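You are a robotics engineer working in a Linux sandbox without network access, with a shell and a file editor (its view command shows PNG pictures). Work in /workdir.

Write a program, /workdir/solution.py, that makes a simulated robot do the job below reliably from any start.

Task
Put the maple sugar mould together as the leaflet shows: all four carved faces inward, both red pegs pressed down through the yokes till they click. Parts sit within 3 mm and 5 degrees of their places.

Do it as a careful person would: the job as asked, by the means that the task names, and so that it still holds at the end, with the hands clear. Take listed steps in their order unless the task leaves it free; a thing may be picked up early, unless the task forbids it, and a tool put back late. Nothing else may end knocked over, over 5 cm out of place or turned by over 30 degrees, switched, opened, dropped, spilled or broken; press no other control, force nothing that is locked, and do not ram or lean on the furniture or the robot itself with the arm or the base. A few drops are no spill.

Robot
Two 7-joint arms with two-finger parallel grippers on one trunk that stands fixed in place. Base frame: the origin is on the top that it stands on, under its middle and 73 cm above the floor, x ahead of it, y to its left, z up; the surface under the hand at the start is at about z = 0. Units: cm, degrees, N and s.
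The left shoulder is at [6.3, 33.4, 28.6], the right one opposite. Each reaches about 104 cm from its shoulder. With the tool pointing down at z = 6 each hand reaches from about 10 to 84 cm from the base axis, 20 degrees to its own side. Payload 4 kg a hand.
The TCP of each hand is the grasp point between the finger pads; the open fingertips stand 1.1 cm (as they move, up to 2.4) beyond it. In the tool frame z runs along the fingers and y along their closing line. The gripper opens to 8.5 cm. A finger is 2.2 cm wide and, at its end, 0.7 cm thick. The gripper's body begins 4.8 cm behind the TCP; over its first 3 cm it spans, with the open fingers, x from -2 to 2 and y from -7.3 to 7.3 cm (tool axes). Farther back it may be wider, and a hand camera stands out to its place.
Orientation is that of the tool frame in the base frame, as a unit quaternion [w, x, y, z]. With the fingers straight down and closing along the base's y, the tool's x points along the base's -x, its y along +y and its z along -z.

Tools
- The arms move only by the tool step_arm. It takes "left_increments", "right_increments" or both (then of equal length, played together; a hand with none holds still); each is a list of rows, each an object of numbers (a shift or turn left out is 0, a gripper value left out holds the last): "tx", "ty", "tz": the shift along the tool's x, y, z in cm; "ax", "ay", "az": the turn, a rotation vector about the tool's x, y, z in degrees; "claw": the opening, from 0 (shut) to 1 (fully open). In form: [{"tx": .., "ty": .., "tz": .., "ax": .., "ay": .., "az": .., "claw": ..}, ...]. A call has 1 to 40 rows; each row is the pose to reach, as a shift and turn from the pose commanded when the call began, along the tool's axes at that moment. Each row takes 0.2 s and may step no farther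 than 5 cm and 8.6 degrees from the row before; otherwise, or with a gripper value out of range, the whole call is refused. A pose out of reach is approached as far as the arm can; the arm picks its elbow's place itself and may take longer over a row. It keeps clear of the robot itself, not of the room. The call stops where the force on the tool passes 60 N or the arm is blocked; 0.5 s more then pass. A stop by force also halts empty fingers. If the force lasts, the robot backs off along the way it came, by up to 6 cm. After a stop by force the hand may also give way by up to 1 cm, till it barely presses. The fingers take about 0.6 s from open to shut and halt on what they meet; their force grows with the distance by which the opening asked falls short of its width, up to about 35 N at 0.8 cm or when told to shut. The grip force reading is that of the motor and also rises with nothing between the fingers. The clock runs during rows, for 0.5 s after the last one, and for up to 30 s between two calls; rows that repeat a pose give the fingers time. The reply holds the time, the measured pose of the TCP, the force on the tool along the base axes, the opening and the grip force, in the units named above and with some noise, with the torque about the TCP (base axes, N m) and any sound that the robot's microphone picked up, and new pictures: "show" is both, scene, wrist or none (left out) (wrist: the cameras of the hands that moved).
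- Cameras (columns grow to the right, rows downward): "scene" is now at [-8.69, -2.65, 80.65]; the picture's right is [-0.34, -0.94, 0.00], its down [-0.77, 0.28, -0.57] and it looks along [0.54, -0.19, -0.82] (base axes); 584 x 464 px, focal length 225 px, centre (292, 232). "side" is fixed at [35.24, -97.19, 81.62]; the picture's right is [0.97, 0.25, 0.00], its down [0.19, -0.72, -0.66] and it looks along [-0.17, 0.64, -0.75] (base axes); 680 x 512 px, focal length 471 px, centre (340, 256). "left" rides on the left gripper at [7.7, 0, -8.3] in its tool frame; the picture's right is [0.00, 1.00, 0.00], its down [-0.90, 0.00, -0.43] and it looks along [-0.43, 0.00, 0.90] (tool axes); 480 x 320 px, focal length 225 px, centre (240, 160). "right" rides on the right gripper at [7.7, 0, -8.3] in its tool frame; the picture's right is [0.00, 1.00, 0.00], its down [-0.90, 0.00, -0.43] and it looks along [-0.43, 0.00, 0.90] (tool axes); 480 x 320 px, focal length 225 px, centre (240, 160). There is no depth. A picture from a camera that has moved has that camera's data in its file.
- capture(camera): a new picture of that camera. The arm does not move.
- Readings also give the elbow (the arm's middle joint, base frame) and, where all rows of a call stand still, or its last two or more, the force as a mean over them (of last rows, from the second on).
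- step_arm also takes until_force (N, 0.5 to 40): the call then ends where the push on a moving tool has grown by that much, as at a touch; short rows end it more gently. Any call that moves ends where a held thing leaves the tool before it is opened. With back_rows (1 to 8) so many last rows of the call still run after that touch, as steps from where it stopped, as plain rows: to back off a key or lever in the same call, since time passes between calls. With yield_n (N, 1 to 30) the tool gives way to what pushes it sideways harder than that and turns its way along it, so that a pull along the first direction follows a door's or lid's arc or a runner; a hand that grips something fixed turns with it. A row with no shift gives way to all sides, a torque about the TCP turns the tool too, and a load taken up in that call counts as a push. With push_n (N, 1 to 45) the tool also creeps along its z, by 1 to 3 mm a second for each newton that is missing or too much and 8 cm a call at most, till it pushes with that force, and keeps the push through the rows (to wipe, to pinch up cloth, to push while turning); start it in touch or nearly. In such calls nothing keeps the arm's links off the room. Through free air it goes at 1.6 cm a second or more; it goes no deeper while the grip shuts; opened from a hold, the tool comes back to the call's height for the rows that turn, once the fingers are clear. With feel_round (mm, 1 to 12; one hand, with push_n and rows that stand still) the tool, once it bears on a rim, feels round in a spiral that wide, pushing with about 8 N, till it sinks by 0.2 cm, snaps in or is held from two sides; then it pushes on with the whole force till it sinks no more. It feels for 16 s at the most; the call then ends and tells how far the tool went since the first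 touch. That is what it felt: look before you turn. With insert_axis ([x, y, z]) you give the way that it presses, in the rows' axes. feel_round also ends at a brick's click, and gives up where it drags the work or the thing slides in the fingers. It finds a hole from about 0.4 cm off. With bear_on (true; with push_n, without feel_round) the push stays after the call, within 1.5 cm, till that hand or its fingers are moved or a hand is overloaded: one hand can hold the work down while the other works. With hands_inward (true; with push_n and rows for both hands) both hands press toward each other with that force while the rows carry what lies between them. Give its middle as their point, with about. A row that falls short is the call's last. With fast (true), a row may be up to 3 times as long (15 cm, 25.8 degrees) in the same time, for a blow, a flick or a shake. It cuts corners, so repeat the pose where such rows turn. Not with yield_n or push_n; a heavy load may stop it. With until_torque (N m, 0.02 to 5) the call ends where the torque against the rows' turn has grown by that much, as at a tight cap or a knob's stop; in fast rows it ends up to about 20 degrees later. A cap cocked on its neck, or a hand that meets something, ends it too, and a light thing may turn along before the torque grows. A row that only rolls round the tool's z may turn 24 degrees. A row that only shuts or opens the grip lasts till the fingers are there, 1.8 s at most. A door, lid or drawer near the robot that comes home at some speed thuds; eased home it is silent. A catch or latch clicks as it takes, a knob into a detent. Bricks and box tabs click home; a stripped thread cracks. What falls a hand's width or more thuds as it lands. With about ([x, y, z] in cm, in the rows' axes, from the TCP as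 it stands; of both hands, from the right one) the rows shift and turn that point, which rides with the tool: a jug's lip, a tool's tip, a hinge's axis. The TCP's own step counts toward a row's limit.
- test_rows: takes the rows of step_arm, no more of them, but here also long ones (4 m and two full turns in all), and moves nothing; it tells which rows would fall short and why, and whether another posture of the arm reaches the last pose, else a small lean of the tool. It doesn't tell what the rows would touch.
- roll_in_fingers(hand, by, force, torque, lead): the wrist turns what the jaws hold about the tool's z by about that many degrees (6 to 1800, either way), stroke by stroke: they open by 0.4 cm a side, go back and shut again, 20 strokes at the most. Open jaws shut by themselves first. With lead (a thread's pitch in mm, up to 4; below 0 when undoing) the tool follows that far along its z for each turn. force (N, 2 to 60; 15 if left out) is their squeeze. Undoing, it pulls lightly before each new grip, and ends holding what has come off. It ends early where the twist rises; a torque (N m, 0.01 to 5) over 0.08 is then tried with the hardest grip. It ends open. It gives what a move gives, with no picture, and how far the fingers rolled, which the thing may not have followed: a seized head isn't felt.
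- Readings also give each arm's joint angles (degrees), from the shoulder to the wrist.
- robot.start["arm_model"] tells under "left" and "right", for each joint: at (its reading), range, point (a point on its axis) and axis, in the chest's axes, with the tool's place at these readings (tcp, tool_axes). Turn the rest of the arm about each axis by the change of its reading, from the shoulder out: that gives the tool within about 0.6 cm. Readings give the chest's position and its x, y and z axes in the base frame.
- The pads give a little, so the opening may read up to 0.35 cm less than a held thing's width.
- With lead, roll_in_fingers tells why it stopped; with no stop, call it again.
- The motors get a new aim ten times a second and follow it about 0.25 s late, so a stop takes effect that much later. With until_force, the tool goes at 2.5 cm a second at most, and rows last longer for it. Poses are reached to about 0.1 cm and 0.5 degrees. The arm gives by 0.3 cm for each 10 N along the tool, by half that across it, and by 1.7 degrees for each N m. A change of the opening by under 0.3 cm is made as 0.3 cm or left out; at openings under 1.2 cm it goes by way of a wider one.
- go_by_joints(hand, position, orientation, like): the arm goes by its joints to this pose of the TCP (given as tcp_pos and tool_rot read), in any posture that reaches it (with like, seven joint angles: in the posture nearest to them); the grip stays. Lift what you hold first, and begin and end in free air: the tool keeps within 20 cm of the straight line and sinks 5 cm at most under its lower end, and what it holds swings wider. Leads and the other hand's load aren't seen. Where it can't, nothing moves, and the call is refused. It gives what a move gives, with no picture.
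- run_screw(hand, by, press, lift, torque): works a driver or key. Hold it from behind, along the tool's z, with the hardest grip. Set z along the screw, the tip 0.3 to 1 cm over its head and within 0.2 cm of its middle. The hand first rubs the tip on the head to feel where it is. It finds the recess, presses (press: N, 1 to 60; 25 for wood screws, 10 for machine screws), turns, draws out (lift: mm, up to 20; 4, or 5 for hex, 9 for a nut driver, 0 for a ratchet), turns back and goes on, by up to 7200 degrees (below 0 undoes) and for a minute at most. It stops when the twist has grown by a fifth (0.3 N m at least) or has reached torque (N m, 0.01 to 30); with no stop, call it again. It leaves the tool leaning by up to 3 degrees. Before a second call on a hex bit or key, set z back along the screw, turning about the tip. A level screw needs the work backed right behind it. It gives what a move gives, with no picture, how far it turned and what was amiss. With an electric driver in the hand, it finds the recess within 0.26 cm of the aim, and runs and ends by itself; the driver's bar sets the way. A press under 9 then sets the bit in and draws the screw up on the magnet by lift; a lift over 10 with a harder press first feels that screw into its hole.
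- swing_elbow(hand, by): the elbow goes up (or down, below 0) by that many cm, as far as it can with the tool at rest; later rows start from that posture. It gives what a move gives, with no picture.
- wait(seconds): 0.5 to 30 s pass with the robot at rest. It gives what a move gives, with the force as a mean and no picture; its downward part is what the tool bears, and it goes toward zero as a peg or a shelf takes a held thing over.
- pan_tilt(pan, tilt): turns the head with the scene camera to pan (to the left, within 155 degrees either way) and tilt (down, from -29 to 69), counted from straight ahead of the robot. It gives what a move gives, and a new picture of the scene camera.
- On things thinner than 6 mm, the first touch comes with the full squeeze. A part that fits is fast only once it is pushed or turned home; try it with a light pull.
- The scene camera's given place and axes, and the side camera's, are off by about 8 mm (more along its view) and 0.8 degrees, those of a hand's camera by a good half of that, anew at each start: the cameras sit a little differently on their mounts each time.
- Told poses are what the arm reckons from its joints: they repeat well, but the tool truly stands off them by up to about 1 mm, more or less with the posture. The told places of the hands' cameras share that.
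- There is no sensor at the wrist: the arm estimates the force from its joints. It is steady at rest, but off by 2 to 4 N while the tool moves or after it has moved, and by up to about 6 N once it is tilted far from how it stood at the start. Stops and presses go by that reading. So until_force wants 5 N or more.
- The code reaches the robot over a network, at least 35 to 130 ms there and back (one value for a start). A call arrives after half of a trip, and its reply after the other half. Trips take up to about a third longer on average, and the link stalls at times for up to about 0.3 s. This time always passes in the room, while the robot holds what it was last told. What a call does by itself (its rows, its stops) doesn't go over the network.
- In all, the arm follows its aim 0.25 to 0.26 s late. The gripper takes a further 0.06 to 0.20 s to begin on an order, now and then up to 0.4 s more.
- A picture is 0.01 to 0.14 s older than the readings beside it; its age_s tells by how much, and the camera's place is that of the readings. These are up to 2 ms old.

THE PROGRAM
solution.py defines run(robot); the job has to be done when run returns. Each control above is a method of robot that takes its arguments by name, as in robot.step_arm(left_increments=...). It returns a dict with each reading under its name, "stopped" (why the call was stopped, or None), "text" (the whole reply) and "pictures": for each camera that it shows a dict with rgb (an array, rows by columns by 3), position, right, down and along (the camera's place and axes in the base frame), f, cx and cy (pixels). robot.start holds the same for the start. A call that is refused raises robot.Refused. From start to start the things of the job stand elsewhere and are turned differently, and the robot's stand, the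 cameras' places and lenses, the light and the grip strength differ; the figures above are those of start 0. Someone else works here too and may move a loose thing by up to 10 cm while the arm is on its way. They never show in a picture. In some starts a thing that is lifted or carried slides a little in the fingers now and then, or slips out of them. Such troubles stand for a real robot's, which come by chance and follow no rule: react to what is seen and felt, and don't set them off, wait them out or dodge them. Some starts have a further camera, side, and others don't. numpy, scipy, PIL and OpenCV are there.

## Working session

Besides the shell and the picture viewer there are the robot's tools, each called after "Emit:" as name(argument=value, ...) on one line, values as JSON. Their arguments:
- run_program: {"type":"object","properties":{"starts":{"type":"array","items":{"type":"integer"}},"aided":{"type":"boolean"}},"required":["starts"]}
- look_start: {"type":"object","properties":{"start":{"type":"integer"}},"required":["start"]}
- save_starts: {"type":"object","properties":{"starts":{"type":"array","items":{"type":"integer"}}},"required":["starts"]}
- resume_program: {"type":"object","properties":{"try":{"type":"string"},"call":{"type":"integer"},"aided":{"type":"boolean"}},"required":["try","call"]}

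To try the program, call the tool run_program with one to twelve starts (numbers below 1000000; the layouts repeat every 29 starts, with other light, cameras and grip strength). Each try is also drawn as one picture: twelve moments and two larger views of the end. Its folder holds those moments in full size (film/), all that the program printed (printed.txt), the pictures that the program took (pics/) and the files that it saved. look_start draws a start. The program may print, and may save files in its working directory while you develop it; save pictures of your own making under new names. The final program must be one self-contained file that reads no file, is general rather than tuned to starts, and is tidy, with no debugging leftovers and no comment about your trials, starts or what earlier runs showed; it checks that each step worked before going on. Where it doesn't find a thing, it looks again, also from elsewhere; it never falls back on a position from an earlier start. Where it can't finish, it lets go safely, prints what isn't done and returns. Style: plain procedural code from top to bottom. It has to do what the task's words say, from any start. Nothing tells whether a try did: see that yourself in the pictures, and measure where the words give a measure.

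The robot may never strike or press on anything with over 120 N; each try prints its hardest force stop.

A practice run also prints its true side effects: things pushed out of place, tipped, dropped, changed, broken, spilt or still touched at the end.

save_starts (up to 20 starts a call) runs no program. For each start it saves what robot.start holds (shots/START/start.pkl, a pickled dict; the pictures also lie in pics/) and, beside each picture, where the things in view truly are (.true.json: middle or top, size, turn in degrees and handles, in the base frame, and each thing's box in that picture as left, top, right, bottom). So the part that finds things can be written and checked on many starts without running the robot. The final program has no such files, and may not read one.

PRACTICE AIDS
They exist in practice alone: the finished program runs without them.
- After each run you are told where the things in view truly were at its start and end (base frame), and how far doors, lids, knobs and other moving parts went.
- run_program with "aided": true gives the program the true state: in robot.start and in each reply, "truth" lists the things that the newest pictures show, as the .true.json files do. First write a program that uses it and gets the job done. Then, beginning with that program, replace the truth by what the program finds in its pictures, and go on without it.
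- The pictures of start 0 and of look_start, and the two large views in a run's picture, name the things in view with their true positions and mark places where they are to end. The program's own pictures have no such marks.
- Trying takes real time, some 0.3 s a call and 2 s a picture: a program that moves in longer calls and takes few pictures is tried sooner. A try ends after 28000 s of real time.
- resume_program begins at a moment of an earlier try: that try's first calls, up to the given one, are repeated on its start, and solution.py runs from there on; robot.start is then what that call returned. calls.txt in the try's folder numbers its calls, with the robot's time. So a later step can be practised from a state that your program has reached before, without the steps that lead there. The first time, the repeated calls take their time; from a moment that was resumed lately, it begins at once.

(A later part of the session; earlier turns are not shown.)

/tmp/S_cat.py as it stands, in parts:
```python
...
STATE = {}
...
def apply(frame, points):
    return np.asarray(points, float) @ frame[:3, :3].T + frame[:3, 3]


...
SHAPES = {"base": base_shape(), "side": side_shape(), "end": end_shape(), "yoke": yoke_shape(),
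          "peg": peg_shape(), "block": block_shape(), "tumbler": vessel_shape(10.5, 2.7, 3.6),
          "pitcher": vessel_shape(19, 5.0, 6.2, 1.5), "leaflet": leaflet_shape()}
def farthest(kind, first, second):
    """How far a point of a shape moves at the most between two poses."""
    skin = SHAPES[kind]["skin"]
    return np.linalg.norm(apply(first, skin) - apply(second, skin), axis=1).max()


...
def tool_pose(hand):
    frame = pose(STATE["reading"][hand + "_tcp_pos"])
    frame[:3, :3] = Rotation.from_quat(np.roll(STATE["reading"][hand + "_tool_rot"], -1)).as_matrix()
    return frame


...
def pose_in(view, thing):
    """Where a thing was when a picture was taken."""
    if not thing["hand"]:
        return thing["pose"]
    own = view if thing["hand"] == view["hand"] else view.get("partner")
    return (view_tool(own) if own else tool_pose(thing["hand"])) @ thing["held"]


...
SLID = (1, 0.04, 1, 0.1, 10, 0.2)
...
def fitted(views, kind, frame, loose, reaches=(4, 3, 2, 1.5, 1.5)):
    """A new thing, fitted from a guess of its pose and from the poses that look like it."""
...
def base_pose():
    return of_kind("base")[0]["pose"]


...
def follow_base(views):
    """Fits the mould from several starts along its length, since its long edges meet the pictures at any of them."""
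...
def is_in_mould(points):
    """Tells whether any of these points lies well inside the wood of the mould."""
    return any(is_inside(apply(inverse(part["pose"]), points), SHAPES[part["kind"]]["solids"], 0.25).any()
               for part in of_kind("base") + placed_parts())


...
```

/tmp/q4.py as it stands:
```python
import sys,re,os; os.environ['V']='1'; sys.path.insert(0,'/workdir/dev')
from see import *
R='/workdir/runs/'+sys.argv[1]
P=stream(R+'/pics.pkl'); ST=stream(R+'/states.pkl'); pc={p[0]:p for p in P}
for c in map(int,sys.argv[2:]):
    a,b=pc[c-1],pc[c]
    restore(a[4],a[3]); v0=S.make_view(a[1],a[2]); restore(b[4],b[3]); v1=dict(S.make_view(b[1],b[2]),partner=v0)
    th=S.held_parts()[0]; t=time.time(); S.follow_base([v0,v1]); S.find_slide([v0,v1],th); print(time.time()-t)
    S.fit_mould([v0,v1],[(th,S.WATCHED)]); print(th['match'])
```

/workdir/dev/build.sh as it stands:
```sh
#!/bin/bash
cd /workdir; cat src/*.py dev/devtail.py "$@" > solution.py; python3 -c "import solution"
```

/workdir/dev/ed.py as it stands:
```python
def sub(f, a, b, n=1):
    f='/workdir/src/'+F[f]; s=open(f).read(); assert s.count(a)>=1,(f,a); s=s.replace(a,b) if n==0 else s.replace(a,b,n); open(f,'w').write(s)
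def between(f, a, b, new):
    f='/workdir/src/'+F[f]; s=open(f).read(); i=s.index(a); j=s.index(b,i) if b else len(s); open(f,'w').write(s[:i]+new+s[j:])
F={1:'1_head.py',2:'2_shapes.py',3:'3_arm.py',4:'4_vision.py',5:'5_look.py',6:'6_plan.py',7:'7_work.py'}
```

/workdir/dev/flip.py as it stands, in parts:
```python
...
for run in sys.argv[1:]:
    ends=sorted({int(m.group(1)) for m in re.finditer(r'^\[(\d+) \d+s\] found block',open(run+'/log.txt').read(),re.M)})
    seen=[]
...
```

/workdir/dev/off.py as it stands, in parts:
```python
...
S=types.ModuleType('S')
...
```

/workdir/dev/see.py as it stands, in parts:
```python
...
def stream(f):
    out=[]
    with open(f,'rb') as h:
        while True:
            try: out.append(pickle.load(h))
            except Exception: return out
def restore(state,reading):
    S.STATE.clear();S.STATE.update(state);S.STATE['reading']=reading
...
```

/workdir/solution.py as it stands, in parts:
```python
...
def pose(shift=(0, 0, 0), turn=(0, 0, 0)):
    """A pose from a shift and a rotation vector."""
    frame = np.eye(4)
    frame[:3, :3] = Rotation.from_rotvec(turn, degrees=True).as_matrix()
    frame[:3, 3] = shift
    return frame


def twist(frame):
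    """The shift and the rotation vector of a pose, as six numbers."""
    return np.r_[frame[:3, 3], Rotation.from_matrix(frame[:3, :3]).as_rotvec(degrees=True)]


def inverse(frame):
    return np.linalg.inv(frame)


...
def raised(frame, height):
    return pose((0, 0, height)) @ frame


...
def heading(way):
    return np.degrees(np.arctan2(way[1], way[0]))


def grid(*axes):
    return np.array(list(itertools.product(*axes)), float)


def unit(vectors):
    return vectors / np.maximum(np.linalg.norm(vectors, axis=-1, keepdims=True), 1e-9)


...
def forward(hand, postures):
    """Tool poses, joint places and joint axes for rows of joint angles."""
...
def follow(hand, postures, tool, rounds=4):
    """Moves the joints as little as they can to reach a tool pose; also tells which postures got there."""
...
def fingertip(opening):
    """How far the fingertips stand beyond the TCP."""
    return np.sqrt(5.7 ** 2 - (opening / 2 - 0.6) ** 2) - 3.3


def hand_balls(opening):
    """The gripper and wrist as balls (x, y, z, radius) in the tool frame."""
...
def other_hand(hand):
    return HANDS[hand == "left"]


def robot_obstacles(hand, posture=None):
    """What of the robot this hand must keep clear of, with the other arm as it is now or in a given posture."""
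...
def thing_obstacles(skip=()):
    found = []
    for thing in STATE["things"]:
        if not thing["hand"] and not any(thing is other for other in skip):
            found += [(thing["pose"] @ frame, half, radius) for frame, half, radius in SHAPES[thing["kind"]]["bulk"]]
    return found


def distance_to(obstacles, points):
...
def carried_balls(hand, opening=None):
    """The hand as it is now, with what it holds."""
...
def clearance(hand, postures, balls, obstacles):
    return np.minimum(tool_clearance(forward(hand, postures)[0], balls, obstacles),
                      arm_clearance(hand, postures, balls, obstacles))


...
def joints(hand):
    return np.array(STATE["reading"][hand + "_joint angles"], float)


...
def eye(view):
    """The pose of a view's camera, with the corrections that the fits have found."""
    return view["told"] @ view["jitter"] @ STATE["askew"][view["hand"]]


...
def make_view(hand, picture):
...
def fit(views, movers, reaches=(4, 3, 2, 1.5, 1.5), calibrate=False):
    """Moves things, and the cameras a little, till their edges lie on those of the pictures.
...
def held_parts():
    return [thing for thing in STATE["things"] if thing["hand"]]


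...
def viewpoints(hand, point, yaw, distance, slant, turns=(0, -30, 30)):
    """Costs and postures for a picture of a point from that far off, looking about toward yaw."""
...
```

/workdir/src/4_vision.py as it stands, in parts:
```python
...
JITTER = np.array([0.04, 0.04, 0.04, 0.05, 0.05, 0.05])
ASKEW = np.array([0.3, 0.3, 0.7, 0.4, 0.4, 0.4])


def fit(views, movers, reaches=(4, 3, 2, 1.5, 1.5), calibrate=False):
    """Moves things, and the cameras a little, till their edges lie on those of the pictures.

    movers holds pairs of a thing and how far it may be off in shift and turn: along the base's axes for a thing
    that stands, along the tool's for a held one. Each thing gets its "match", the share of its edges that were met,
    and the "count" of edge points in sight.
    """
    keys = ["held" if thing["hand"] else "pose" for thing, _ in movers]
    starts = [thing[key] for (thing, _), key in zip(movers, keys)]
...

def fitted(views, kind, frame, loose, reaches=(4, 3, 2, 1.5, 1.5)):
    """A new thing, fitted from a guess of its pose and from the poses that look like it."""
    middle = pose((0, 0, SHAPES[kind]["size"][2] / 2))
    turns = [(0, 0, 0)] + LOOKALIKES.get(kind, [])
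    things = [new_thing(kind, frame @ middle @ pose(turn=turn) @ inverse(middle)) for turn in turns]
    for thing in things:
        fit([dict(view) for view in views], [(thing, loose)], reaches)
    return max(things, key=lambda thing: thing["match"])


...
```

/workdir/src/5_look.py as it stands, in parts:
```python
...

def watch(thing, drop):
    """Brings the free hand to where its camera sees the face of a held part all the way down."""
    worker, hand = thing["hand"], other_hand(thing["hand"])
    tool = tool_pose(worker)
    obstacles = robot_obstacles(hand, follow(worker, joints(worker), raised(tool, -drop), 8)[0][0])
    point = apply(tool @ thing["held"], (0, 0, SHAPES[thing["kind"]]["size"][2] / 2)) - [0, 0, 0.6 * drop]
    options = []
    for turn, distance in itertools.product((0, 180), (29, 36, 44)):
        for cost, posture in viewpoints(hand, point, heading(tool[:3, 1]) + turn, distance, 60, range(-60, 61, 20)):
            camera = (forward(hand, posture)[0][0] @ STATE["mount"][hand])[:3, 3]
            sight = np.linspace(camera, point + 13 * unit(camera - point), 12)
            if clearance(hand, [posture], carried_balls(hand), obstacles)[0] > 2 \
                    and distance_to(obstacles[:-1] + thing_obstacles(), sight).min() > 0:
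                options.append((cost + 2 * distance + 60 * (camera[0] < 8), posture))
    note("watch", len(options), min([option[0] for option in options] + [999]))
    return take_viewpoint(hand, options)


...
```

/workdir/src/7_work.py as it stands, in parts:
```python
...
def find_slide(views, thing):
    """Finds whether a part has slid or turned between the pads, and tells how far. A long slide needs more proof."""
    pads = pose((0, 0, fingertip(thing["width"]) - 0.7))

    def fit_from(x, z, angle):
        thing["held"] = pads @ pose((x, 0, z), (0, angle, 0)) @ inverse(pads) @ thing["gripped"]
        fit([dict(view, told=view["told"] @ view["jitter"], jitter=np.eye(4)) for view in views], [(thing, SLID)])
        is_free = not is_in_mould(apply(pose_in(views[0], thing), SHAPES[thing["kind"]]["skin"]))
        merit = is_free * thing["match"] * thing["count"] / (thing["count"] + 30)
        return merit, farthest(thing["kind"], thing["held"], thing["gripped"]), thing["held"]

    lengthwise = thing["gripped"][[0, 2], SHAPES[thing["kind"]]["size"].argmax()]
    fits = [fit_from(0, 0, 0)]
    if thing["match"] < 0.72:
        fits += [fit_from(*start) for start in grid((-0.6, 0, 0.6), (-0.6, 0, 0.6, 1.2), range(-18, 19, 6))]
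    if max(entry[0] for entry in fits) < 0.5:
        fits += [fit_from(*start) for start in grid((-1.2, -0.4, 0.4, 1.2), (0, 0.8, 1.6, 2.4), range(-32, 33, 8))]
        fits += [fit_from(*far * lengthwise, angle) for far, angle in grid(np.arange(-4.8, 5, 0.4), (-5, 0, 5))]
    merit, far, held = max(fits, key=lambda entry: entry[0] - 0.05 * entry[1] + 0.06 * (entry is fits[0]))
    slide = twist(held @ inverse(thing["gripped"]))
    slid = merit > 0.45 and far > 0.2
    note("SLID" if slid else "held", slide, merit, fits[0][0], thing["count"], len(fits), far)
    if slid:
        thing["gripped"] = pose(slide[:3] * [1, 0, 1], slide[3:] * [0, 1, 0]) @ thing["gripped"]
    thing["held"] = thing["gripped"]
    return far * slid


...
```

View /tmp/a.png

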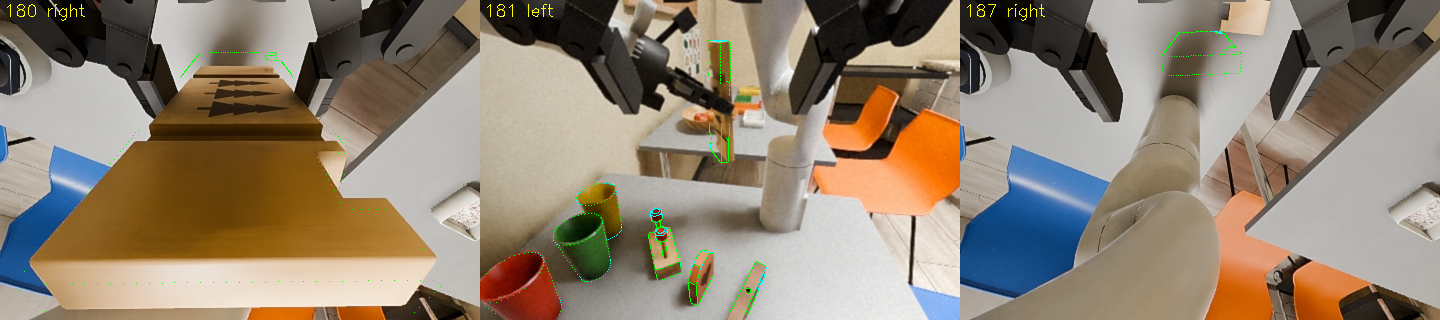

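```bash
cd /workdir; cat /tmp/q6.py; cat dev/see.py; cat > /tmp/q7.py <<'E'
import sys,re,os; os.environ['V']='1'; sys.path.insert(0,'/workdir/dev')
from see import *
from solution import *
R='/workdir/runs/'+sys.argv[1]
P=stream(R+'/pics.pkl'); pc={p[0]:p for p in P}
c=int(sys.argv[2])
a,b=pc[c-1],pc[c]
restore(a[4],a[3]); v0=S.make_view(a[1],a[2]); restore(b[4],b[3]); v1=dict(S.make_view(b[1],b[2]),partner=v0)
thing=S.held_parts()[0]; views=[v0,v1]
pads = S.pose((0, 0, S.fingertip(thing["width"]) - 0.7))
def fit_from(x,z,angle,vs=views,reaches=(4,3,2,1.5,1.5)):
    thing["held"] = pads @ S.pose((x, 0, z), (0, angle, 0)) @ S.inverse(pads) @ thing["gripped"]
    S.fit([dict(view, told=view["told"] @ view["jitter"], jitter=np.eye(4)) for view in vs], [(thing, S.SLID)],reaches)
    return thing["match"]*thing["count"]/(thing["count"]+30), thing["count"], S.twist(S.inverse(pads)@thing["held"]@S.inverse(thing["gripped"])@pads)
t=time.time()
for name,vs,re_ in (('both',views,(4,3,2,1.5,1.5)),('watch',[v1],(4,3,2,1.5,1.5)),('wide',views,(12,10,8,6,4,3,2,1.5,1.5))):
    r=sorted([fit_from(*s,vs,re_) for s in S.grid((-0.6, 0, 0.6), (-0.6, 0, 0.6, 1.2), range(-18, 19, 6))],key=lambda e:-e[0])
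    print(name,time.time()-t); [print('  ',e) for e in r[:4]]
E
OMP_NUM_THREADS=1 python3 /tmp/q7.py 028_start248 181
```

```text
import sys,re,os; sys.path.insert(0,'/workdir/dev')
from see import *
cases={'016_start1':[301],'016_start27':[300],'017_start3':[73,82],'017_start9':[245,279],'018_start105':[182],'018_start106':[515,521],'018_start109':[645],'018_start110':[925,976,1094],'018_start111':[106],'019_start119':[356],'019_start122':[77,309,318],'019_start123':[791],'024_start202':[501,512,519],'024_start210':[225,231,236]}
for r,cs in cases.items():
  R='/workdir/runs/'+r
  if not os.path.exists(R+'/pics.pkl'): print(r,'none'); continue
  P=stream(R+'/pics.pkl'); pc={p[0]:p for p in P}
  for c in cs:
    b=pc[c]
    restore(b[4],b[3]); th=S.held_parts()[0]
    if b[1]!=th['hand']:
        a=pc[c-1]; restore(a[4],a[3]); v0=S.make_view(a[1],a[2]); restore(b[4],b[3]); views=[v0,dict(S.make_view(b[1],b[2]),partner=v0)]
    else: views=[S.make_view(b[1],b[2])]
    th=S.held_parts()[0]; S.STATE.setdefault('cramped',[])
    pads = S.pose((0, 0, S.fingertip(th["width"]) - 0.7))
    def fit_from(x, z, angle):
        th["held"] = pads @ S.pose((x, 0, z), (0, angle, 0)) @ S.inverse(pads) @ th["gripped"]
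        S.fit([dict(view, told=view["told"] @ view["jitter"], jitter=np.eye(4)) for view in views], [(th, S.SLID)])
        free = not S.is_in_mould(S.apply(S.pose_in(views[0], th), S.SHAPES[th["kind"]]["skin"]))
        return round(free*th['match']*th['count']/(th['count']+30),2), S.twist(S.inverse(th['gripped'])@th['held']).round(1)
    x,_,z=th['gripped'][:3,S.SHAPES[th['kind']]['size'].argmax()]
    f0=fit_from(0,0,0)
    out=sorted([fit_from(far*x,far*z,an) for far,an in S.grid(np.arange(-4.8,5,.4),(-5,0,5))],key=lambda o:-o[0])
    print(r,c,th['kind'],len(views),f0,'|',out[0],flush=True)
# see.py run_dir call... [-s scale] [-c cols] [-n no overlay] : pictures of a try with the program's belief after the picture
import sys,pickle,numpy as np,cv2
sys.path.insert(0,'/workdir/dev')
from off import *
def stream(f):
    out=[]
    with open(f,'rb') as h:
        while True:
            try: out.append(pickle.load(h))
            except Exception: return out
def restore(state,reading):
    S.STATE.clear();S.STATE.update(state);S.STATE['reading']=reading
if __name__=='__main__':
    a=sys.argv[1:]; sc=1.3; cols=2; over=True
    if '-s' in a: i=a.index('-s'); sc=float(a[i+1]); del a[i:i+2]
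    if '-c' in a: i=a.index('-c'); cols=int(a[i+1]); del a[i:i+2]
    if '-n' in a: a.remove('-n'); over=False
    P=stream(a[0]+'/pics.pkl'); ST=stream(a[0]+'/states.pkl')
    if len(a)==1: print([(p[0],p[1][0]) for p in P]); sys.exit()
    ims=[]
    for c in map(int,a[1:]):
        n,hand,pic,reading,state=min(P,key=lambda p:abs(p[0]-c))
        after=ST[n] if n<len(ST) else state
        restore(after,reading)
        v=S.make_view(hand,pic)
        if '-z' in sys.argv: pass
        im=draw(v,[t for t in S.STATE['things'] if t['kind'] not in('leaflet',)] if over else [],sc=sc,cover=False).copy()
        cv2.putText(im,f'{n} {hand}',(4,16),0,.55,(0,255,255),1); ims.append(im)
    sheet(ims,min(cols,len(ims)),'/tmp/a.png')
both 2.0959668159484863
   (np.float64(0.37108655945309077), np.float64(493.2), array([ 0.602,  0.041,  0.611, -0.022,  1.325,  0.09 ]))
   (np.float64(0.36288073557971523), np.float64(392.29999999999995), array([ 0.587,  0.009, -0.544, -0.001, 11.939, -0.042]))
   (np.float64(0.3608151645940508), np.float64(484.59999999999997), array([ 0.014,  0.005,  0.002, -0.008, 12.066,  0.012]))
   (np.float64(0.3499047523142203), np.float64(507.0), array([-0.021,  0.053,  0.566, -0.032,  5.554,  0.117]))
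watch 3.204073190689087
   (np.float64(0.6295343504237078), np.float64(255.9), array([ 0.309, -0.006,  0.48 , -0.017,  4.242,  0.069]))
   (np.float64(0.5954908111325256), np.float64(254.9), array([ 0.28 , -0.01 ,  0.478, -0.011,  4.114,  0.066]))
   (np.float64(0.5599721806813865), np.float64(255.5), array([ 0.384, -0.002,  0.386, -0.013,  4.019,  0.025]))
   (np.float64(0.5070387264779113), np.float64(258.7), array([ 0.227, -0.009,  0.526, -0.013,  3.55 ,  0.047]))
wide 6.959360122680664
   (np.float64(0.5707853757093029), np.float64(492.7), array([ 0.239,  0.015,  0.46 , -0.051,  3.687, -0.25 ]))
   (np.float64(0.5627628192589398), np.float64(524.9), array([ 0.037,  0.057,  0.651, -0.076,  3.535, -0.018]))
   (np.float64(0.5096100222710297), np.float64(522.9), array([-0.065,  0.037,  0.691, -0.113,  3.824, -0.352]))
   (np.float64(0.5022835225718273), np.float64(527.8), array([ 0.054,  0.053,  0.719, -0.075,  3.035, -0.062]))
```

```bash
cd /workdir; du -sh runs; ls runs/*/pics.pkl | cut -d/ -f2 | cut -d_ -f1 | uniq -c | tr '\n' ' '; cat > /tmp/q8.py <<'E'
import sys,re,os,glob; sys.path.insert(0,'/workdir/dev')
from see import *
for R in sorted(sum([glob.glob('/workdir/runs/'+p+'*') for p in sys.argv[1:]],[])):
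  if not os.path.exists(R+'/pics.pkl'): continue
  cs=[]
  for l in open(R+'/log.txt'):
    m=re.match(r'\[(\d+) \d+s\] (SLID|held) \[(.*?)\] (\S+) (\S+) (\S+) (\d+)',l)
    if m and int(m[7])>1 and float(m[4])<0.6: cs.append(int(m[1]))
  if not cs: continue
  P=stream(R+'/pics.pkl'); pc={p[0]:p for p in P}
  for c in cs[:6]:
    if c not in pc: continue
    b=pc[c]
    restore(b[4],b[3]); th=S.held_parts()[0]
    if b[1]!=th['hand']:
        a=pc[c-1]; restore(a[4],a[3]); v0=S.make_view(a[1],a[2]); restore(b[4],b[3]); views=[v0,dict(S.make_view(b[1],b[2]),partner=v0)]
    else: views=[S.make_view(b[1],b[2])]
    th=S.held_parts()[0]; S.STATE.setdefault('cramped',[])
    if np.linalg.norm((S.tool_pose(th['hand'])@th['held'])[:2,3]-S.base_pose()[:2,3])<11: S.follow_base(views)
    pads = S.pose((0, 0, S.fingertip(th["width"]) - 0.7))
    def fit_from(x, z, angle, re_=(4,3,2,1.5,1.5)):
        th["held"] = pads @ S.pose((x, 0, z), (0, angle, 0)) @ S.inverse(pads) @ th["gripped"]
        S.fit([dict(view, told=view["told"] @ view["jitter"], jitter=np.eye(4)) for view in views], [(th, S.SLID)],re_)
        free = not S.is_in_mould(S.apply(S.pose_in(views[0], th), S.SHAPES[th["kind"]]["skin"]))
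        m=free*th['match']*th['count']/(th['count']+30); far=S.farthest(th['kind'],th['held'],th['gripped'])
        return round(m-0.05*far,2),round(m,2),int(th['count']),S.twist(S.inverse(pads)@th["held"]@S.inverse(th["gripped"])@pads)[[0,2,4]].round(1).tolist()
    G=S.grid((-0.6, 0, 0.6), (-0.6, 0, 0.6, 1.2), range(-18, 19, 6))
    f0=fit_from(0,0,0)
    o1=max([fit_from(*g) for g in G],key=lambda o:o[0])
    o2=max([fit_from(*g,(12,9,6,4,3,2,1.5,1.5)) for g in G],key=lambda o:o[0])
    print(R[14:],c,th['kind'],len(views),*[str(x).replace('np.float64','') for x in (f0[1],'|',o1,'|',o2)],flush=True)
E
(OMP_NUM_THREADS=1 timeout 560 python3 /tmp/q8.py 028 026 025 > /tmp/o1.txt 2>&1 &  OMP_NUM_THREADS=1 timeout 560 python3 /tmp/q8.py 024 023 022 > /tmp/o2.txt 2>&1; wait); cat /tmp/o1.txt /tmp/o2.txt
```

```text
25G	runs
      1 004       4 007       6 008       4 009       6 010      12 011       8 012       4 013       1 014      12 015      12 016      12 017      12 018      12 019       1 020       1 021       1 022       6 023      12 024      12 025      12 026      12 028 025_start212 138 end 2 0.47 | ((0.49), (0.51), 246, [-0.1, 0.3, -0.3]) | ((0.51), (0.53), 244, [-0.1, 0.3, -0.2])
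025_start212 141 end 2 0.46 | ((0.48), (0.48), 221, [-0.0, 0.0, 0.1]) | ((0.49), (0.51), 245, [0.1, 0.3, -4.0])
025_start212 144 end 2 0.41 | ((0.41), (0.41), 224, [-0.0, 0.0, -0.1]) | ((0.45), (0.48), 246, [0.2, 0.3, -2.9])
025_start212 158 end 2 0.58 | ((0.6), (0.6), 197, [0.0, 0.0, -0.3]) | ((0.62), (0.62), 195, [-0.0, -0.0, -0.4])
025_start212 161 end 2 0.56 | ((0.57), (0.58), 204, [0.1, 0.1, -2.8]) | ((0.58), (0.59), 205, [0.1, 0.1, -2.8])
025_start212 195 end 2 0.45 | ((0.46), (0.48), 165, [0.2, -0.2, -0.6]) | ((0.44), (0.45), 168, [0.2, -0.2, 0.2])
025_start214 419 peg 2 0.54 | ((0.55), (0.55), 108, [-0.1, 0.1, -0.6]) | ((0.55), (0.56), 121, [-0.1, 0.1, -1.1])
025_start215 154 end 2 0.52 | ((0.55), (0.56), 156, [-0.0, -0.0, 2.3]) | ((0.56), (0.56), 142, [0.1, -0.0, 0.3])
025_start216 468 yoke 2 0.48 | ((0.51), (0.51), 44, [0.0, -0.0, 0.7]) | ((0.52), (0.53), 42, [-0.0, 0.1, -0.9])
025_start218 291 peg 2 0.56 | ((0.56), (0.58), 147, [0.3, -0.4, -0.9]) | ((0.6), (0.61), 155, [0.1, -0.1, 0.3])
025_start218 305 peg 2 0.59 | ((0.58), (0.59), 154, [0.1, -0.1, 0.4]) | ((0.64), (0.65), 154, [0.1, -0.2, 0.2])
025_start218 308 peg 2 0.59 | ((0.58), (0.59), 160, [0.0, -0.0, 1.1]) | ((0.6), (0.61), 157, [0.0, -0.1, 0.9])
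025_start219 234 end 2 0.59 | ((0.58), (0.59), 142, [0.0, -0.0, 0.8]) | ((0.61), (0.61), 142, [0.1, -0.1, 0.3])
025_start223 385 end 2 0.59 | ((0.58), (0.59), 204, [0.1, -0.0, 0.2]) | ((0.58), (0.58), 197, [0.1, -0.0, 0.1])
025_start223 486 end 2 0.58 | ((0.58), (0.58), 128, [0.0, 0.0, 1.1]) | ((0.56), (0.56), 129, [-0.1, 0.0, 0.4])
025_start223 489 end 2 0.57 | ((0.6), (0.61), 128, [-0.1, -0.1, -0.8]) | ((0.6), (0.61), 130, [-0.1, -0.0, -0.4])
025_start223 587 peg 2 0.54 | ((0.54), (0.54), 153, [-0.0, -0.0, 0.2]) | ((0.57), (0.58), 156, [-0.1, 0.0, 0.0])
026_start228 430 peg 2 0.57 | ((0.58), (0.58), 149, [-0.1, 0.1, 0.9]) | ((0.57), (0.57), 151, [-0.0, 0.0, 0.9])
026_start228 433 peg 2 0.57 | ((0.56), (0.57), 149, [-0.1, 0.1, 1.3]) | ((0.58), (0.59), 149, [-0.0, 0.1, 1.3])
026_start229 266 end 2 0.58 | ((0.61), (0.62), 203, [0.0, 0.2, -0.5]) | ((0.6), (0.62), 219, [0.1, 0.2, -3.6])
026_start229 269 end 2 0.59 | ((0.59), (0.6), 216, [0.1, -0.1, -0.7]) | ((0.6), (0.62), 217, [0.1, -0.0, -2.7])
026_start233 180 end 2 0.58 | ((0.63), (0.64), 236, [0.1, -0.1, -0.7]) | ((0.66), (0.67), 238, [0.1, -0.1, -0.6])
026_start233 559 peg 2 0.58 | ((0.58), (0.59), 142, [-0.0, 0.2, 1.3]) | ((0.61), (0.62), 143, [-0.1, 0.3, 1.8])
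026_start234 330 peg 2 0.57 | ((0.61), (0.62), 134, [0.1, -0.2, -1.6]) | ((0.59), (0.6), 143, [-0.1, 0.2, 1.8])
026_start235 172 end 2 0.56 | ((0.58), (0.59), 204, [0.1, -0.1, -1.3]) | ((0.6), (0.6), 204, [0.0, -0.1, -0.6])
026_start235 175 end 2 0.53 | ((0.53), (0.53), 198, [0.1, -0.1, -1.1]) | ((0.53), (0.54), 198, [0.1, -0.1, -1.1])
026_start235 178 end 2 0.47 | ((0.46), (0.47), 202, [0.0, -0.1, -1.0]) | ((0.48), (0.48), 202, [0.1, -0.1, -1.1])
026_start235 237 end 2 0.3 | ((0.53), (0.55), 244, [0.3, -0.1, 0.2]) | ((0.62), (0.64), 234, [0.1, -0.1, 3.0])
026_start235 240 end 2 0.5 | ((0.48), (0.5), 219, [-0.1, -0.2, 2.3]) | ((0.51), (0.53), 205, [-0.1, -0.2, 2.3])
026_start235 276 yoke 2 0.55 | ((0.54), (0.55), 108, [-0.1, 0.1, -0.6]) | ((0.57), (0.57), 107, [-0.1, 0.1, -0.3])
028_start239 233 yoke 2 0.43 | ((0.43), (0.44), 46, [0.1, -0.1, 0.4]) | ((0.42), (0.43), 46, [0.2, -0.2, 0.7])
028_start239 236 yoke 2 0.37 | ((0.39), (0.39), 45, [0.0, -0.0, 0.0]) | ((0.4), (0.43), 46, [0.2, -0.5, 4.3])
028_start239 239 yoke 2 0.43 | ((0.4), (0.42), 47, [0.1, -0.3, 2.1]) | ((0.41), (0.43), 46, [0.1, -0.3, 2.5])
028_start239 244 yoke 2 0.38 | ((0.38), (0.4), 42, [0.2, -0.3, 0.3]) | ((0.36), (0.38), 41, [0.2, -0.3, 0.1])
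028_start239 306 peg 2 0.58 | ((0.58), (0.58), 141, [0.0, -0.1, -0.9]) | ((0.57), (0.58), 141, [0.0, -0.1, -0.9])
028_start239 348 peg 2 0.59 | ((0.59), (0.59), 154, [-0.0, -0.0, 0.5]) | ((0.59), (0.59), 156, [-0.1, 0.0, 1.0])
028_start242 161 end 2 0.59 | ((0.63), (0.65), 208, [0.2, -0.2, -1.5]) | ((0.61), (0.62), 217, [0.1, -0.2, -0.9])
028_start248 181 side 2 0.19 | ((0.32), (0.37), 493, [0.6, 0.6, 1.3]) | ((0.52), (0.57), 492, [0.2, 0.5, 3.7])
028_start250 243 end 2 0.56 | ((0.55), (0.56), 220, [0.0, 0.2, -1.7]) | ((0.57), (0.57), 217, [-0.0, 0.0, 0.0])
028_start250 362 peg 2 0.59 | ((0.58), (0.59), 156, [-0.1, -0.0, 0.8]) | ((0.59), (0.6), 150, [0.1, -0.3, -0.5])
028_start250 365 peg 2 0.58 | ((0.58), (0.58), 147, [-0.0, -0.1, 0.2]) | ((0.59), (0.59), 156, [-0.1, -0.1, 1.1])
028_start250 368 peg 2 0.59 | ((0.59), (0.59), 151, [-0.1, -0.1, 0.7]) | ((0.59), (0.6), 151, [-0.1, -0.1, 0.6])
028_start250 408 peg 2 0.59 | ((0.59), (0.6), 132, [-0.1, 0.1, 1.4]) | ((0.62), (0.62), 133, [-0.0, 0.0, 0.5])
028_start250 411 peg 2 0.56 | ((0.55), (0.56), 131, [-0.1, 0.0, 1.3]) | ((0.59), (0.6), 133, [-0.1, 0.1, 1.5])
028_start251 296 peg 2 0.59 | ((0.61), (0.62), 150, [-0.0, 0.0, 1.0]) | ((0.65), (0.66), 147, [0.0, -0.1, 1.1])
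028_start252 308 end 2 0.6 | ((0.65), (0.66), 157, [0.0, 0.0, 0.3]) | ((0.66), (0.67), 169, [-0.0, 0.1, 0.7])
028_start268 211 yoke 2 0.26 | ((0.29), (0.29), 27, [0.1, -0.0, -0.1]) | ((0.27), (0.27), 27, [0.0, 0.0, -0.8])
028_start268 214 yoke 2 0.29 | ((0.29), (0.3), 29, [-0.1, 0.1, -0.9]) | ((0.28), (0.28), 27, [-0.0, 0.0, -0.3])
028_start268 217 yoke 2 0.28 | ((0.3), (0.3), 29, [-0.0, 0.1, -0.6]) | ((0.26), (0.26), 27, [-0.0, 0.0, -0.3])
028_start268 222 yoke 2 0.23 | ((0.25), (0.26), 27, [-0.0, 0.0, -0.4]) | ((0.31), (0.31), 36, [0.0, -0.0, -0.2])
028_start297 220 yoke 2 0.47 | ((0.46), (0.47), 41, [0.0, -0.0, 0.1]) | ((0.47), (0.47), 40, [0.0, -0.1, 0.3])
028_start297 223 yoke 2 0.39 | ((0.4), (0.4), 40, [-0.0, 0.0, -0.2]) | ((0.39), (0.39), 40, [-0.0, -0.0, 0.0])
028_start297 226 yoke 2 0.38 | ((0.41), (0.41), 40, [-0.0, 0.0, -0.2]) | ((0.41), (0.41), 41, [-0.0, 0.0, -0.4])
028_start297 231 yoke 2 0.4 | ((0.39), (0.4), 41, [-0.1, 0.1, -1.0]) | ((0.41), (0.42), 41, [-0.1, 0.1, -0.7])
Traceback (most recent call last):
  File "/tmp/q8.py", line 6, in <module>
    for l in open(R+'/log.txt'):
             ~~~~^^^^^^^^^^^^^^
FileNotFoundError: [Errno 2] No such file or directory: '/workdir/runs/022_start122/log.txt'
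```

```bash
cd /workdir; grep -nE "watch|plan" runs/028_start268/log.txt | cut -c1-160; cat > /tmp/q9.py <<'E'
import sys,re,os,glob; sys.path.insert(0,'/workdir/dev')
from see import *
from solution import *
R='/workdir/runs/'+sys.argv[1]
P=stream(R+'/pics.pkl'); pc={p[0]:p for p in P}
for c in map(int,sys.argv[2:]):
    b=pc[c]; restore(b[4],b[3]); STATE=S.STATE
    thing=S.held_parts()[0]; drop=float(os.environ.get('DROP',6.5))
    worker, hand = thing["hand"], other_hand(thing["hand"])
    tool = tool_pose(worker)
    obstacles = robot_obstacles(hand, follow(worker, joints(worker), raised(tool, -drop), 8)[0][0])
    point = apply(tool @ thing["held"], (0, 0, SHAPES[thing["kind"]]["size"][2] / 2)) - [0, 0, 0.6 * drop]
    options = []
    balls=hand_balls(thing['width']); skin=apply(thing['held'],SHAPES[thing['kind']]['skin'])
    for turn, distance in itertools.product((0, 180), (29, 36, 44)):
        for cost, posture in viewpoints(hand, point, heading(tool[:3, 1]) + turn, distance, 60, range(-60, 61, 20)):
            camera = (forward(hand, posture)[0][0] @ STATE["mount"][hand])[:3, 3]
            sight = np.linspace(camera, point + 13 * unit(camera - point), 12)
            if clearance(hand, [posture], carried_balls(hand), obstacles)[0] > 2 \
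                    and distance_to(obstacles[:-1] + thing_obstacles(), sight).min() > 0:
                cam=apply(inverse(raised(tool,-0.6*drop)),camera)
                rays=unit(skin-cam); cen=balls[:,:3]-cam
                far=rays@cen.T
                hid=(((cen**2).sum(1)-far**2<(balls[:,3]+1.0)**2)&(far<np.linalg.norm(skin-cam,axis=1)[:,None])).any(1)
                options.append((round(cost + 2 * distance + 60 * (camera[0] < 8)), round(1-hid.mean(),2), turn, distance, cam.round(0).tolist()))
    print(c,thing['kind'],len(options)); [print('  ',o) for o in sorted(options)[:14]]
E
OMP_NUM_THREADS=1 python3 /tmp/q9.py 028_start268 208
```

```text
17:[58 215s] plan side left 43.955 [ -0.439   0.      6.24    0.    165.      0.   ] mould [  18.879    6.822    1.406   -0.1     -0.064 -165.087]
23:[71 245s] watch 25 101.058
38:[90 269s] plan side right 49.166 [  0.439   0.      6.24  178.46   -0.    -23.495] mould [17.244 13.391  1.41  -0.024  0.079 14.929]
44:[104 305s] watch 17 108.234
60:[124 337s] plan end left 0.302 [   0.       0.       7.399 -180.       0.       0.   ] mould [ 22.957  11.402   2.219  -0.091   0.045 -75.263]
66:[140 379s] watch 10 161.606
80:[160 408s] plan end left 25.963 [  0.      0.      7.399   0.    180.      0.   ] mould [ 13.249   8.813   2.238   0.067   0.104 105.008]
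86:[173 449s] watch 20 116.397
101:[192 476s] plan yoke left 25.033 [   5.45     0.       3.186 -180.       0.       0.   ] mould [ 25.338  12.099   5.999  -0.09    0.079 -75.071]
107:[208 521s] watch 11 161.663
124:[227 557s] plan yoke right 28.919 [ -5.45    0.      3.186   0.    180.      0.   ] mould [ 10.783   8.197   6.02   -0.045   0.126 -75.155]
130:[242 607s] watch 40 84.085
148:[262 636s] plan peg right 1.781 [   0.       0.      10.286 -180.       0.       0.   ] mould [  10.808    8.228    1.92    -0.144    0.063 -165.233]
154:[275 695s] watch 33 111.442
173:[305 755s] plan peg left 3.359 [  0.      0.     10.286   0.    180.      0.   ] mould [  25.308   12.143    1.894   -0.149    0.101 -165.184]
179:[322 806s] watch 24 100.701Traceback (most recent call last):
  File "/tmp/q9.py", line 7, in <module>
    b=pc[c]; restore(b[4],b[3]); STATE=S.STATE
      ~~^^^
KeyError: 208
```

```bash
cd /workdir; OMP_NUM_THREADS=1 DROP=6.5 python3 /tmp/q9.py 028_start268 210 245 2>&1 | tail -32; grep -n "held\|SLID" runs/028_start268/log.txt | cut -c1-120 | sed -n 17,26p
```

```text
Traceback (most recent call last):
  File "/tmp/q9.py", line 10, in <module>
    tool = tool_pose(worker)
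  File "/workdir/solution.py", line 486, in tool_pose
    frame = pose(STATE["reading"][hand + "_tcp_pos"])
                 ~~~~~^^^^^^^^^^^
KeyError: 'reading'
114:[217 538s] held [-0.002 -0.01  -0.013 -0.    -0.037  0.035] 0.277 0.277 209.700 304 0.027
118:[222 548s] held [ 0.026 -0.014 -0.122  0.     0.874  0.035] 0.233 0.233 193.600 304 0.146
131:[246 617s] held [ 0.056  0.007 -0.138  0.017  0.526 -0.014] 0.769 0.769 223.200 1 0.164
134:[249 621s] held [ 0.07   0.008 -0.106  0.017 -0.058 -0.002] 0.758 0.758 183.500 1 0.137
137:[252 623s] held [ 0.06   0.007 -0.082  0.016 -0.081 -0.001] 0.750 0.750 177.400 1 0.115
141:[257 630s] held [ 0.084  0.003 -0.044  0.007 -0.527  0.001] 0.738 0.738 147.700 1 0.168
155:[279 703s] held [ 0.1    0.006 -0.131 -0.022 -0.088  0.   ] 0.713 0.713 147.300 1 0.165
158:[282 706s] held [ 0.113  0.002 -0.145 -0.019 -0.392 -0.001] 0.690 0.690 144.100 1 0.185
161:[285 709s] held [ 0.096  0.003 -0.121 -0.016 -0.228 -0.   ] 0.667 0.667 146.100 1 0.155
180:[326 812s] held [ 0.033 -0.001 -0.119  0.003  0.158 -0.   ] 0.636 0.636 144.200 1 0.135
```

```bash
cd /workdir; sed -i 's/^from solution import \*/globals().update({k:v for k,v in vars(S).items() if not k.startswith("_") and k not in ("stream","restore")})/' /tmp/q9.py; OMP_NUM_THREADS=1 DROP=6.5 python3 /tmp/q9.py 028_start268 210 245 2>&1 | tail -32; OMP_NUM_THREADS=1 python3 dev/see.py runs/028_start268 211 217 246 -s 1 -c 3
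```

```text
210 yoke 10
   (147, np.float64(0.0), 180, 44, [22.0, 16.0, -29.0])
   (163, np.float64(0.0), 0, 44, [22.0, -16.0, -29.0])
   (184, np.float64(0.82), 180, 29, [-14.0, 24.0, -13.0])
   (211, np.float64(0.21), 180, 44, [15.0, 24.0, -29.0])
   (215, np.float64(0.82), 180, 36, [-16.0, 29.0, -16.0])
   (218, np.float64(0.82), 180, 29, [-15.0, 26.0, -6.0])
   (220, np.float64(0.48), 180, 36, [15.0, 24.0, -16.0])
   (233, np.float64(0.82), 180, 36, [-17.0, 33.0, -7.0])
   (236, np.float64(0.82), 180, 44, [-19.0, 36.0, -20.0])
   (252, np.float64(0.82), 180, 44, [-20.0, 40.0, -9.0])
245 yoke 37
   (76, np.float64(0.82), 180, 29, [-14.0, 24.0, -13.0])
   (79, np.float64(0.8), 180, 36, [-5.0, 31.0, -16.0])
   (84, np.float64(0.73), 180, 36, [5.0, 29.0, -16.0])
   (92, np.float64(0.82), 180, 36, [-16.0, 29.0, -16.0])
   (95, np.float64(0.78), 180, 36, [-5.0, 26.0, -24.0])
   (100, np.float64(0.47), 180, 36, [15.0, 24.0, -16.0])
   (102, np.float64(0.72), 180, 44, [8.0, 36.0, -20.0])
   (103, np.float64(0.83), 180, 29, [-22.0, 19.0, -13.0])
   (109, np.float64(0.81), 180, 36, [-14.0, 24.0, -24.0])
   (113, np.float64(0.77), 180, 44, [-5.0, 31.0, -29.0])
   (114, np.float64(0.83), 180, 29, [-19.0, 16.0, -19.0])
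   (116, np.float64(0.47), 180, 44, [19.0, 29.0, -20.0])
   (116, np.float64(0.61), 180, 36, [17.0, 27.0, -7.0])
   (118, np.float64(0.65), 180, 44, [5.0, 29.0, -29.0])
```

View /tmp/a.png

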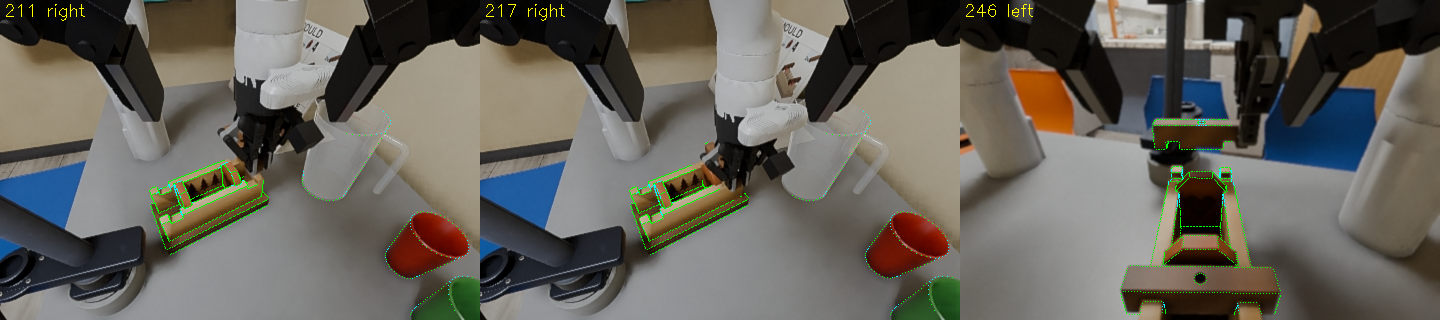

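```bash
cd /workdir/dev; python3 - <<'E'
from ed import *
sub(5,'''def watch(thing, drop):''','''def hidden_share(thing, camera):
    """How much of a held part its own hand hides from a camera at this point of the tool's frame."""
    skin, balls = apply(thing["held"], SHAPES[thing["kind"]]["skin"]) - camera, hand_balls(thing["width"])
    centres = balls[:, :3] - camera
    far = unit(skin) @ centres.T
    hits = (centres ** 2).sum(axis=1) - far ** 2 < (balls[:, 3] + 1) ** 2
    return (hits & (far < np.linalg.norm(skin, axis=1, keepdims=True))).any(axis=1).mean()


def watch(thing, drop):''')
sub(5,'''                options.append((cost + 2 * distance + 60 * (camera[0] < 8), posture))''','''                hidden = hidden_share(thing, apply(inverse(raised(tool, -0.6 * drop)), camera))
                options.append((cost + 2 * distance + 60 * (camera[0] < 8) + 200 * hidden ** 2, posture))''')
sub(7,'''    def fit_from(x, z, angle):
        thing["held"] = pads @ pose((x, 0, z), (0, angle, 0)) @ inverse(pads) @ thing["gripped"]
        fit([dict(view, told=view["told"] @ view["jitter"], jitter=np.eye(4)) for view in views], [(thing, SLID)])
''','''    def fit_from(x, z, angle, *wider):
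        thing["held"] = pads @ pose((x, 0, z), (0, angle, 0)) @ inverse(pads) @ thing["gripped"]
        fit([dict(view, told=view["told"] @ view["jitter"], jitter=np.eye(4)) for view in views], [(thing, SLID)],
            wider + REACHES)
''')
sub(7,'''    fits = [fit_from(0, 0, 0)]
    if thing["match"] < 0.72:
        fits += [fit_from(*start) for start in grid((-0.6, 0, 0.6), (-0.6, 0, 0.6, 1.2), range(-18, 19, 6))]
    if max(entry[0] for entry in fits) < 0.5:
''','''    fits, near = [fit_from(0, 0, 0)], grid((-0.6, 0, 0.6), (-0.6, 0, 0.6, 1.2), range(-18, 19, 6))
    if thing["match"] < 0.72:
        fits += [fit_from(*start) for start in near]
    if max(entry[0] for entry in fits) < 0.5:
        fits += [fit_from(*start, 12, 9, 6) for start in near]
''')
sub(4,'''ASKEW = np.array([0.3, 0.3, 0.7, 0.4, 0.4, 0.4])
''','''ASKEW = np.array([0.3, 0.3, 0.7, 0.4, 0.4, 0.4])
# How many pixels from an expected edge the picture's edge is sought, round by round.
REACHES = (4, 3, 2, 1.5, 1.5)
''')
sub(4,"def fit(views, movers, reaches=(4, 3, 2, 1.5, 1.5), calibrate=False):","def fit(views, movers, reaches=REACHES, calibrate=False):")
sub(4,"def fitted(views, kind, frame, loose, reaches=(4, 3, 2, 1.5, 1.5)):","def fitted(views, kind, frame, loose, reaches=REACHES):")
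E
cd ..; dev/build.sh; OMP_NUM_THREADS=1 python3 /tmp/q4.py 028_start248 181;  OMP_NUM_THREADS=1 python3 /tmp/q4.py 024_start202 501; OMP_NUM_THREADS=1 python3 /tmp/q4.py 028_start268 211 214 217 222;  OMP_NUM_THREADS=1 python3 /tmp/q4.py 028_start239 233 236 239 244; OMP_NUM_THREADS=1 DROP=10 python3 /tmp/q9.py 028_start268 73 106 142 175 278 2>&1 | grep -A6 -E "^[0-9]"
```

```text
SLID [ 0.173  0.012  0.46  -0.053  3.677 -0.24 ] 0.5749931175372822 0.19409698202573777 517.5 388 1.1684231589672769
11.76578950881958
0.6175934909138042
SLID [-3.006 -0.044  1.925 -0.001  1.814  0.294] 0.7149289411782914 0.24222313454337954 467.2 388 3.619355204289074
17.181636810302734
0.8690201214259309
held [ 0.085 -0.019 -0.079  0.001  0.052  0.038] 0.25755876474222694 0.25755876474222694 210.6 388 0.12041672974857856
7.485874176025391
0.5884855802242573
held [-0.017 -0.012  0.022  0.    -0.263  0.037] 0.2900063291312617 0.2900063291312617 212.29999999999998 388 0.04732753768367564
7.18234395980835
0.5876739575478013
held [-0.002 -0.01  -0.013 -0.    -0.037  0.035] 0.2772648033204969 0.2772648033204969 209.7 388 0.02727659390874599
8.603145599365234
0.5931764990091323
held [ 0.024 -0.015 -0.02   0.004 -0.164  0.037] 0.3123341570093732 0.2328667434263023 193.6 388 0.06110610467969464
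9.64908242225647
0.5573962532072025
held [ 0.163 -0.035 -0.172  0.001  0.709  0.072] 0.42864095464155066 0.42864095464155066 212.7 388 0.27009098280328003
9.134971857070923
0.6200228558823936
held [ 0.029 -0.022 -0.163  0.     1.324  0.072] 0.36723650954713083 0.36723650954713083 202.8 388 0.1968568121119032
7.670466899871826
0.6156152822223939
held [ 0.099 -0.014 -0.518  0.     4.213  0.071] 0.4265327723658621 0.4265327723658621 199.59999999999997 388 0.6304971896620299
6.001234531402588
0.6117481286307489
held [ 0.192  0.016 -0.372 -0.     0.495 -0.036] 0.3845168660177358 0.3845168660177358 172.7 388 0.4335612703849653
5.345263719558716
0.6172323259195004
73 side 25
   (82, np.float64(0.84), 180, 36, [-4.0, 31.0, -14.0])
   (91, np.float64(0.85), 180, 36, [6.0, 29.0, -17.0])
   (98, np.float64(0.87), 180, 29, [8.0, 26.0, -6.0])
   (100, np.float64(0.84), 180, 44, [-5.0, 38.0, -18.0])
   (104, np.float64(0.76), 180, 36, [-6.0, 26.0, -21.0])
   (108, np.float64(0.85), 180, 44, [7.0, 36.0, -21.0])
```

```bash
cd /workdir; grep -E "held|SLID" runs/028_start268/log.txt | cut -c1-12 | tr '\n' ' '; OMP_NUM_THREADS=1 DROP=8 python3 /tmp/q9.py 028_start268 143 177 279 326 2>&1 | grep -A7 -E "^[0-9]"
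```

```text
[74 250s] he [77 256s] he [80 258s] he [85 263s] he [108 314s] h [111 323s] h [114 325s] h [119 331s] h [144 385s] h [147 389s] h [150 392s] h [176 454s] h [179 458s] h [182 460s] h [211 525s] h [214 532s] h [217 538s] h [222 548s] h [246 617s] h [249 621s] h [252 623s] h [257 630s] h [279 703s] h [282 706s] h [285 709s] h [326 812s] h [329 815s] h [332 818s] h 143 end 15
   (126, np.float64(0.53), 0, 36, [9.0, -24.0, -22.0])
   (130, np.float64(0.5), 0, 36, [16.0, -20.0, -22.0])
   (146, np.float64(0.45), 180, 44, [27.0, 16.0, -27.0])
   (146, np.float64(0.5), 180, 36, [16.0, 20.0, -22.0])
   (163, np.float64(0.45), 0, 44, [27.0, -16.0, -27.0])
   (197, np.float64(0.6), 180, 36, [20.0, 24.0, -14.0])
   (199, np.float64(0.64), 180, 29, [-9.0, 24.0, -11.0])
```

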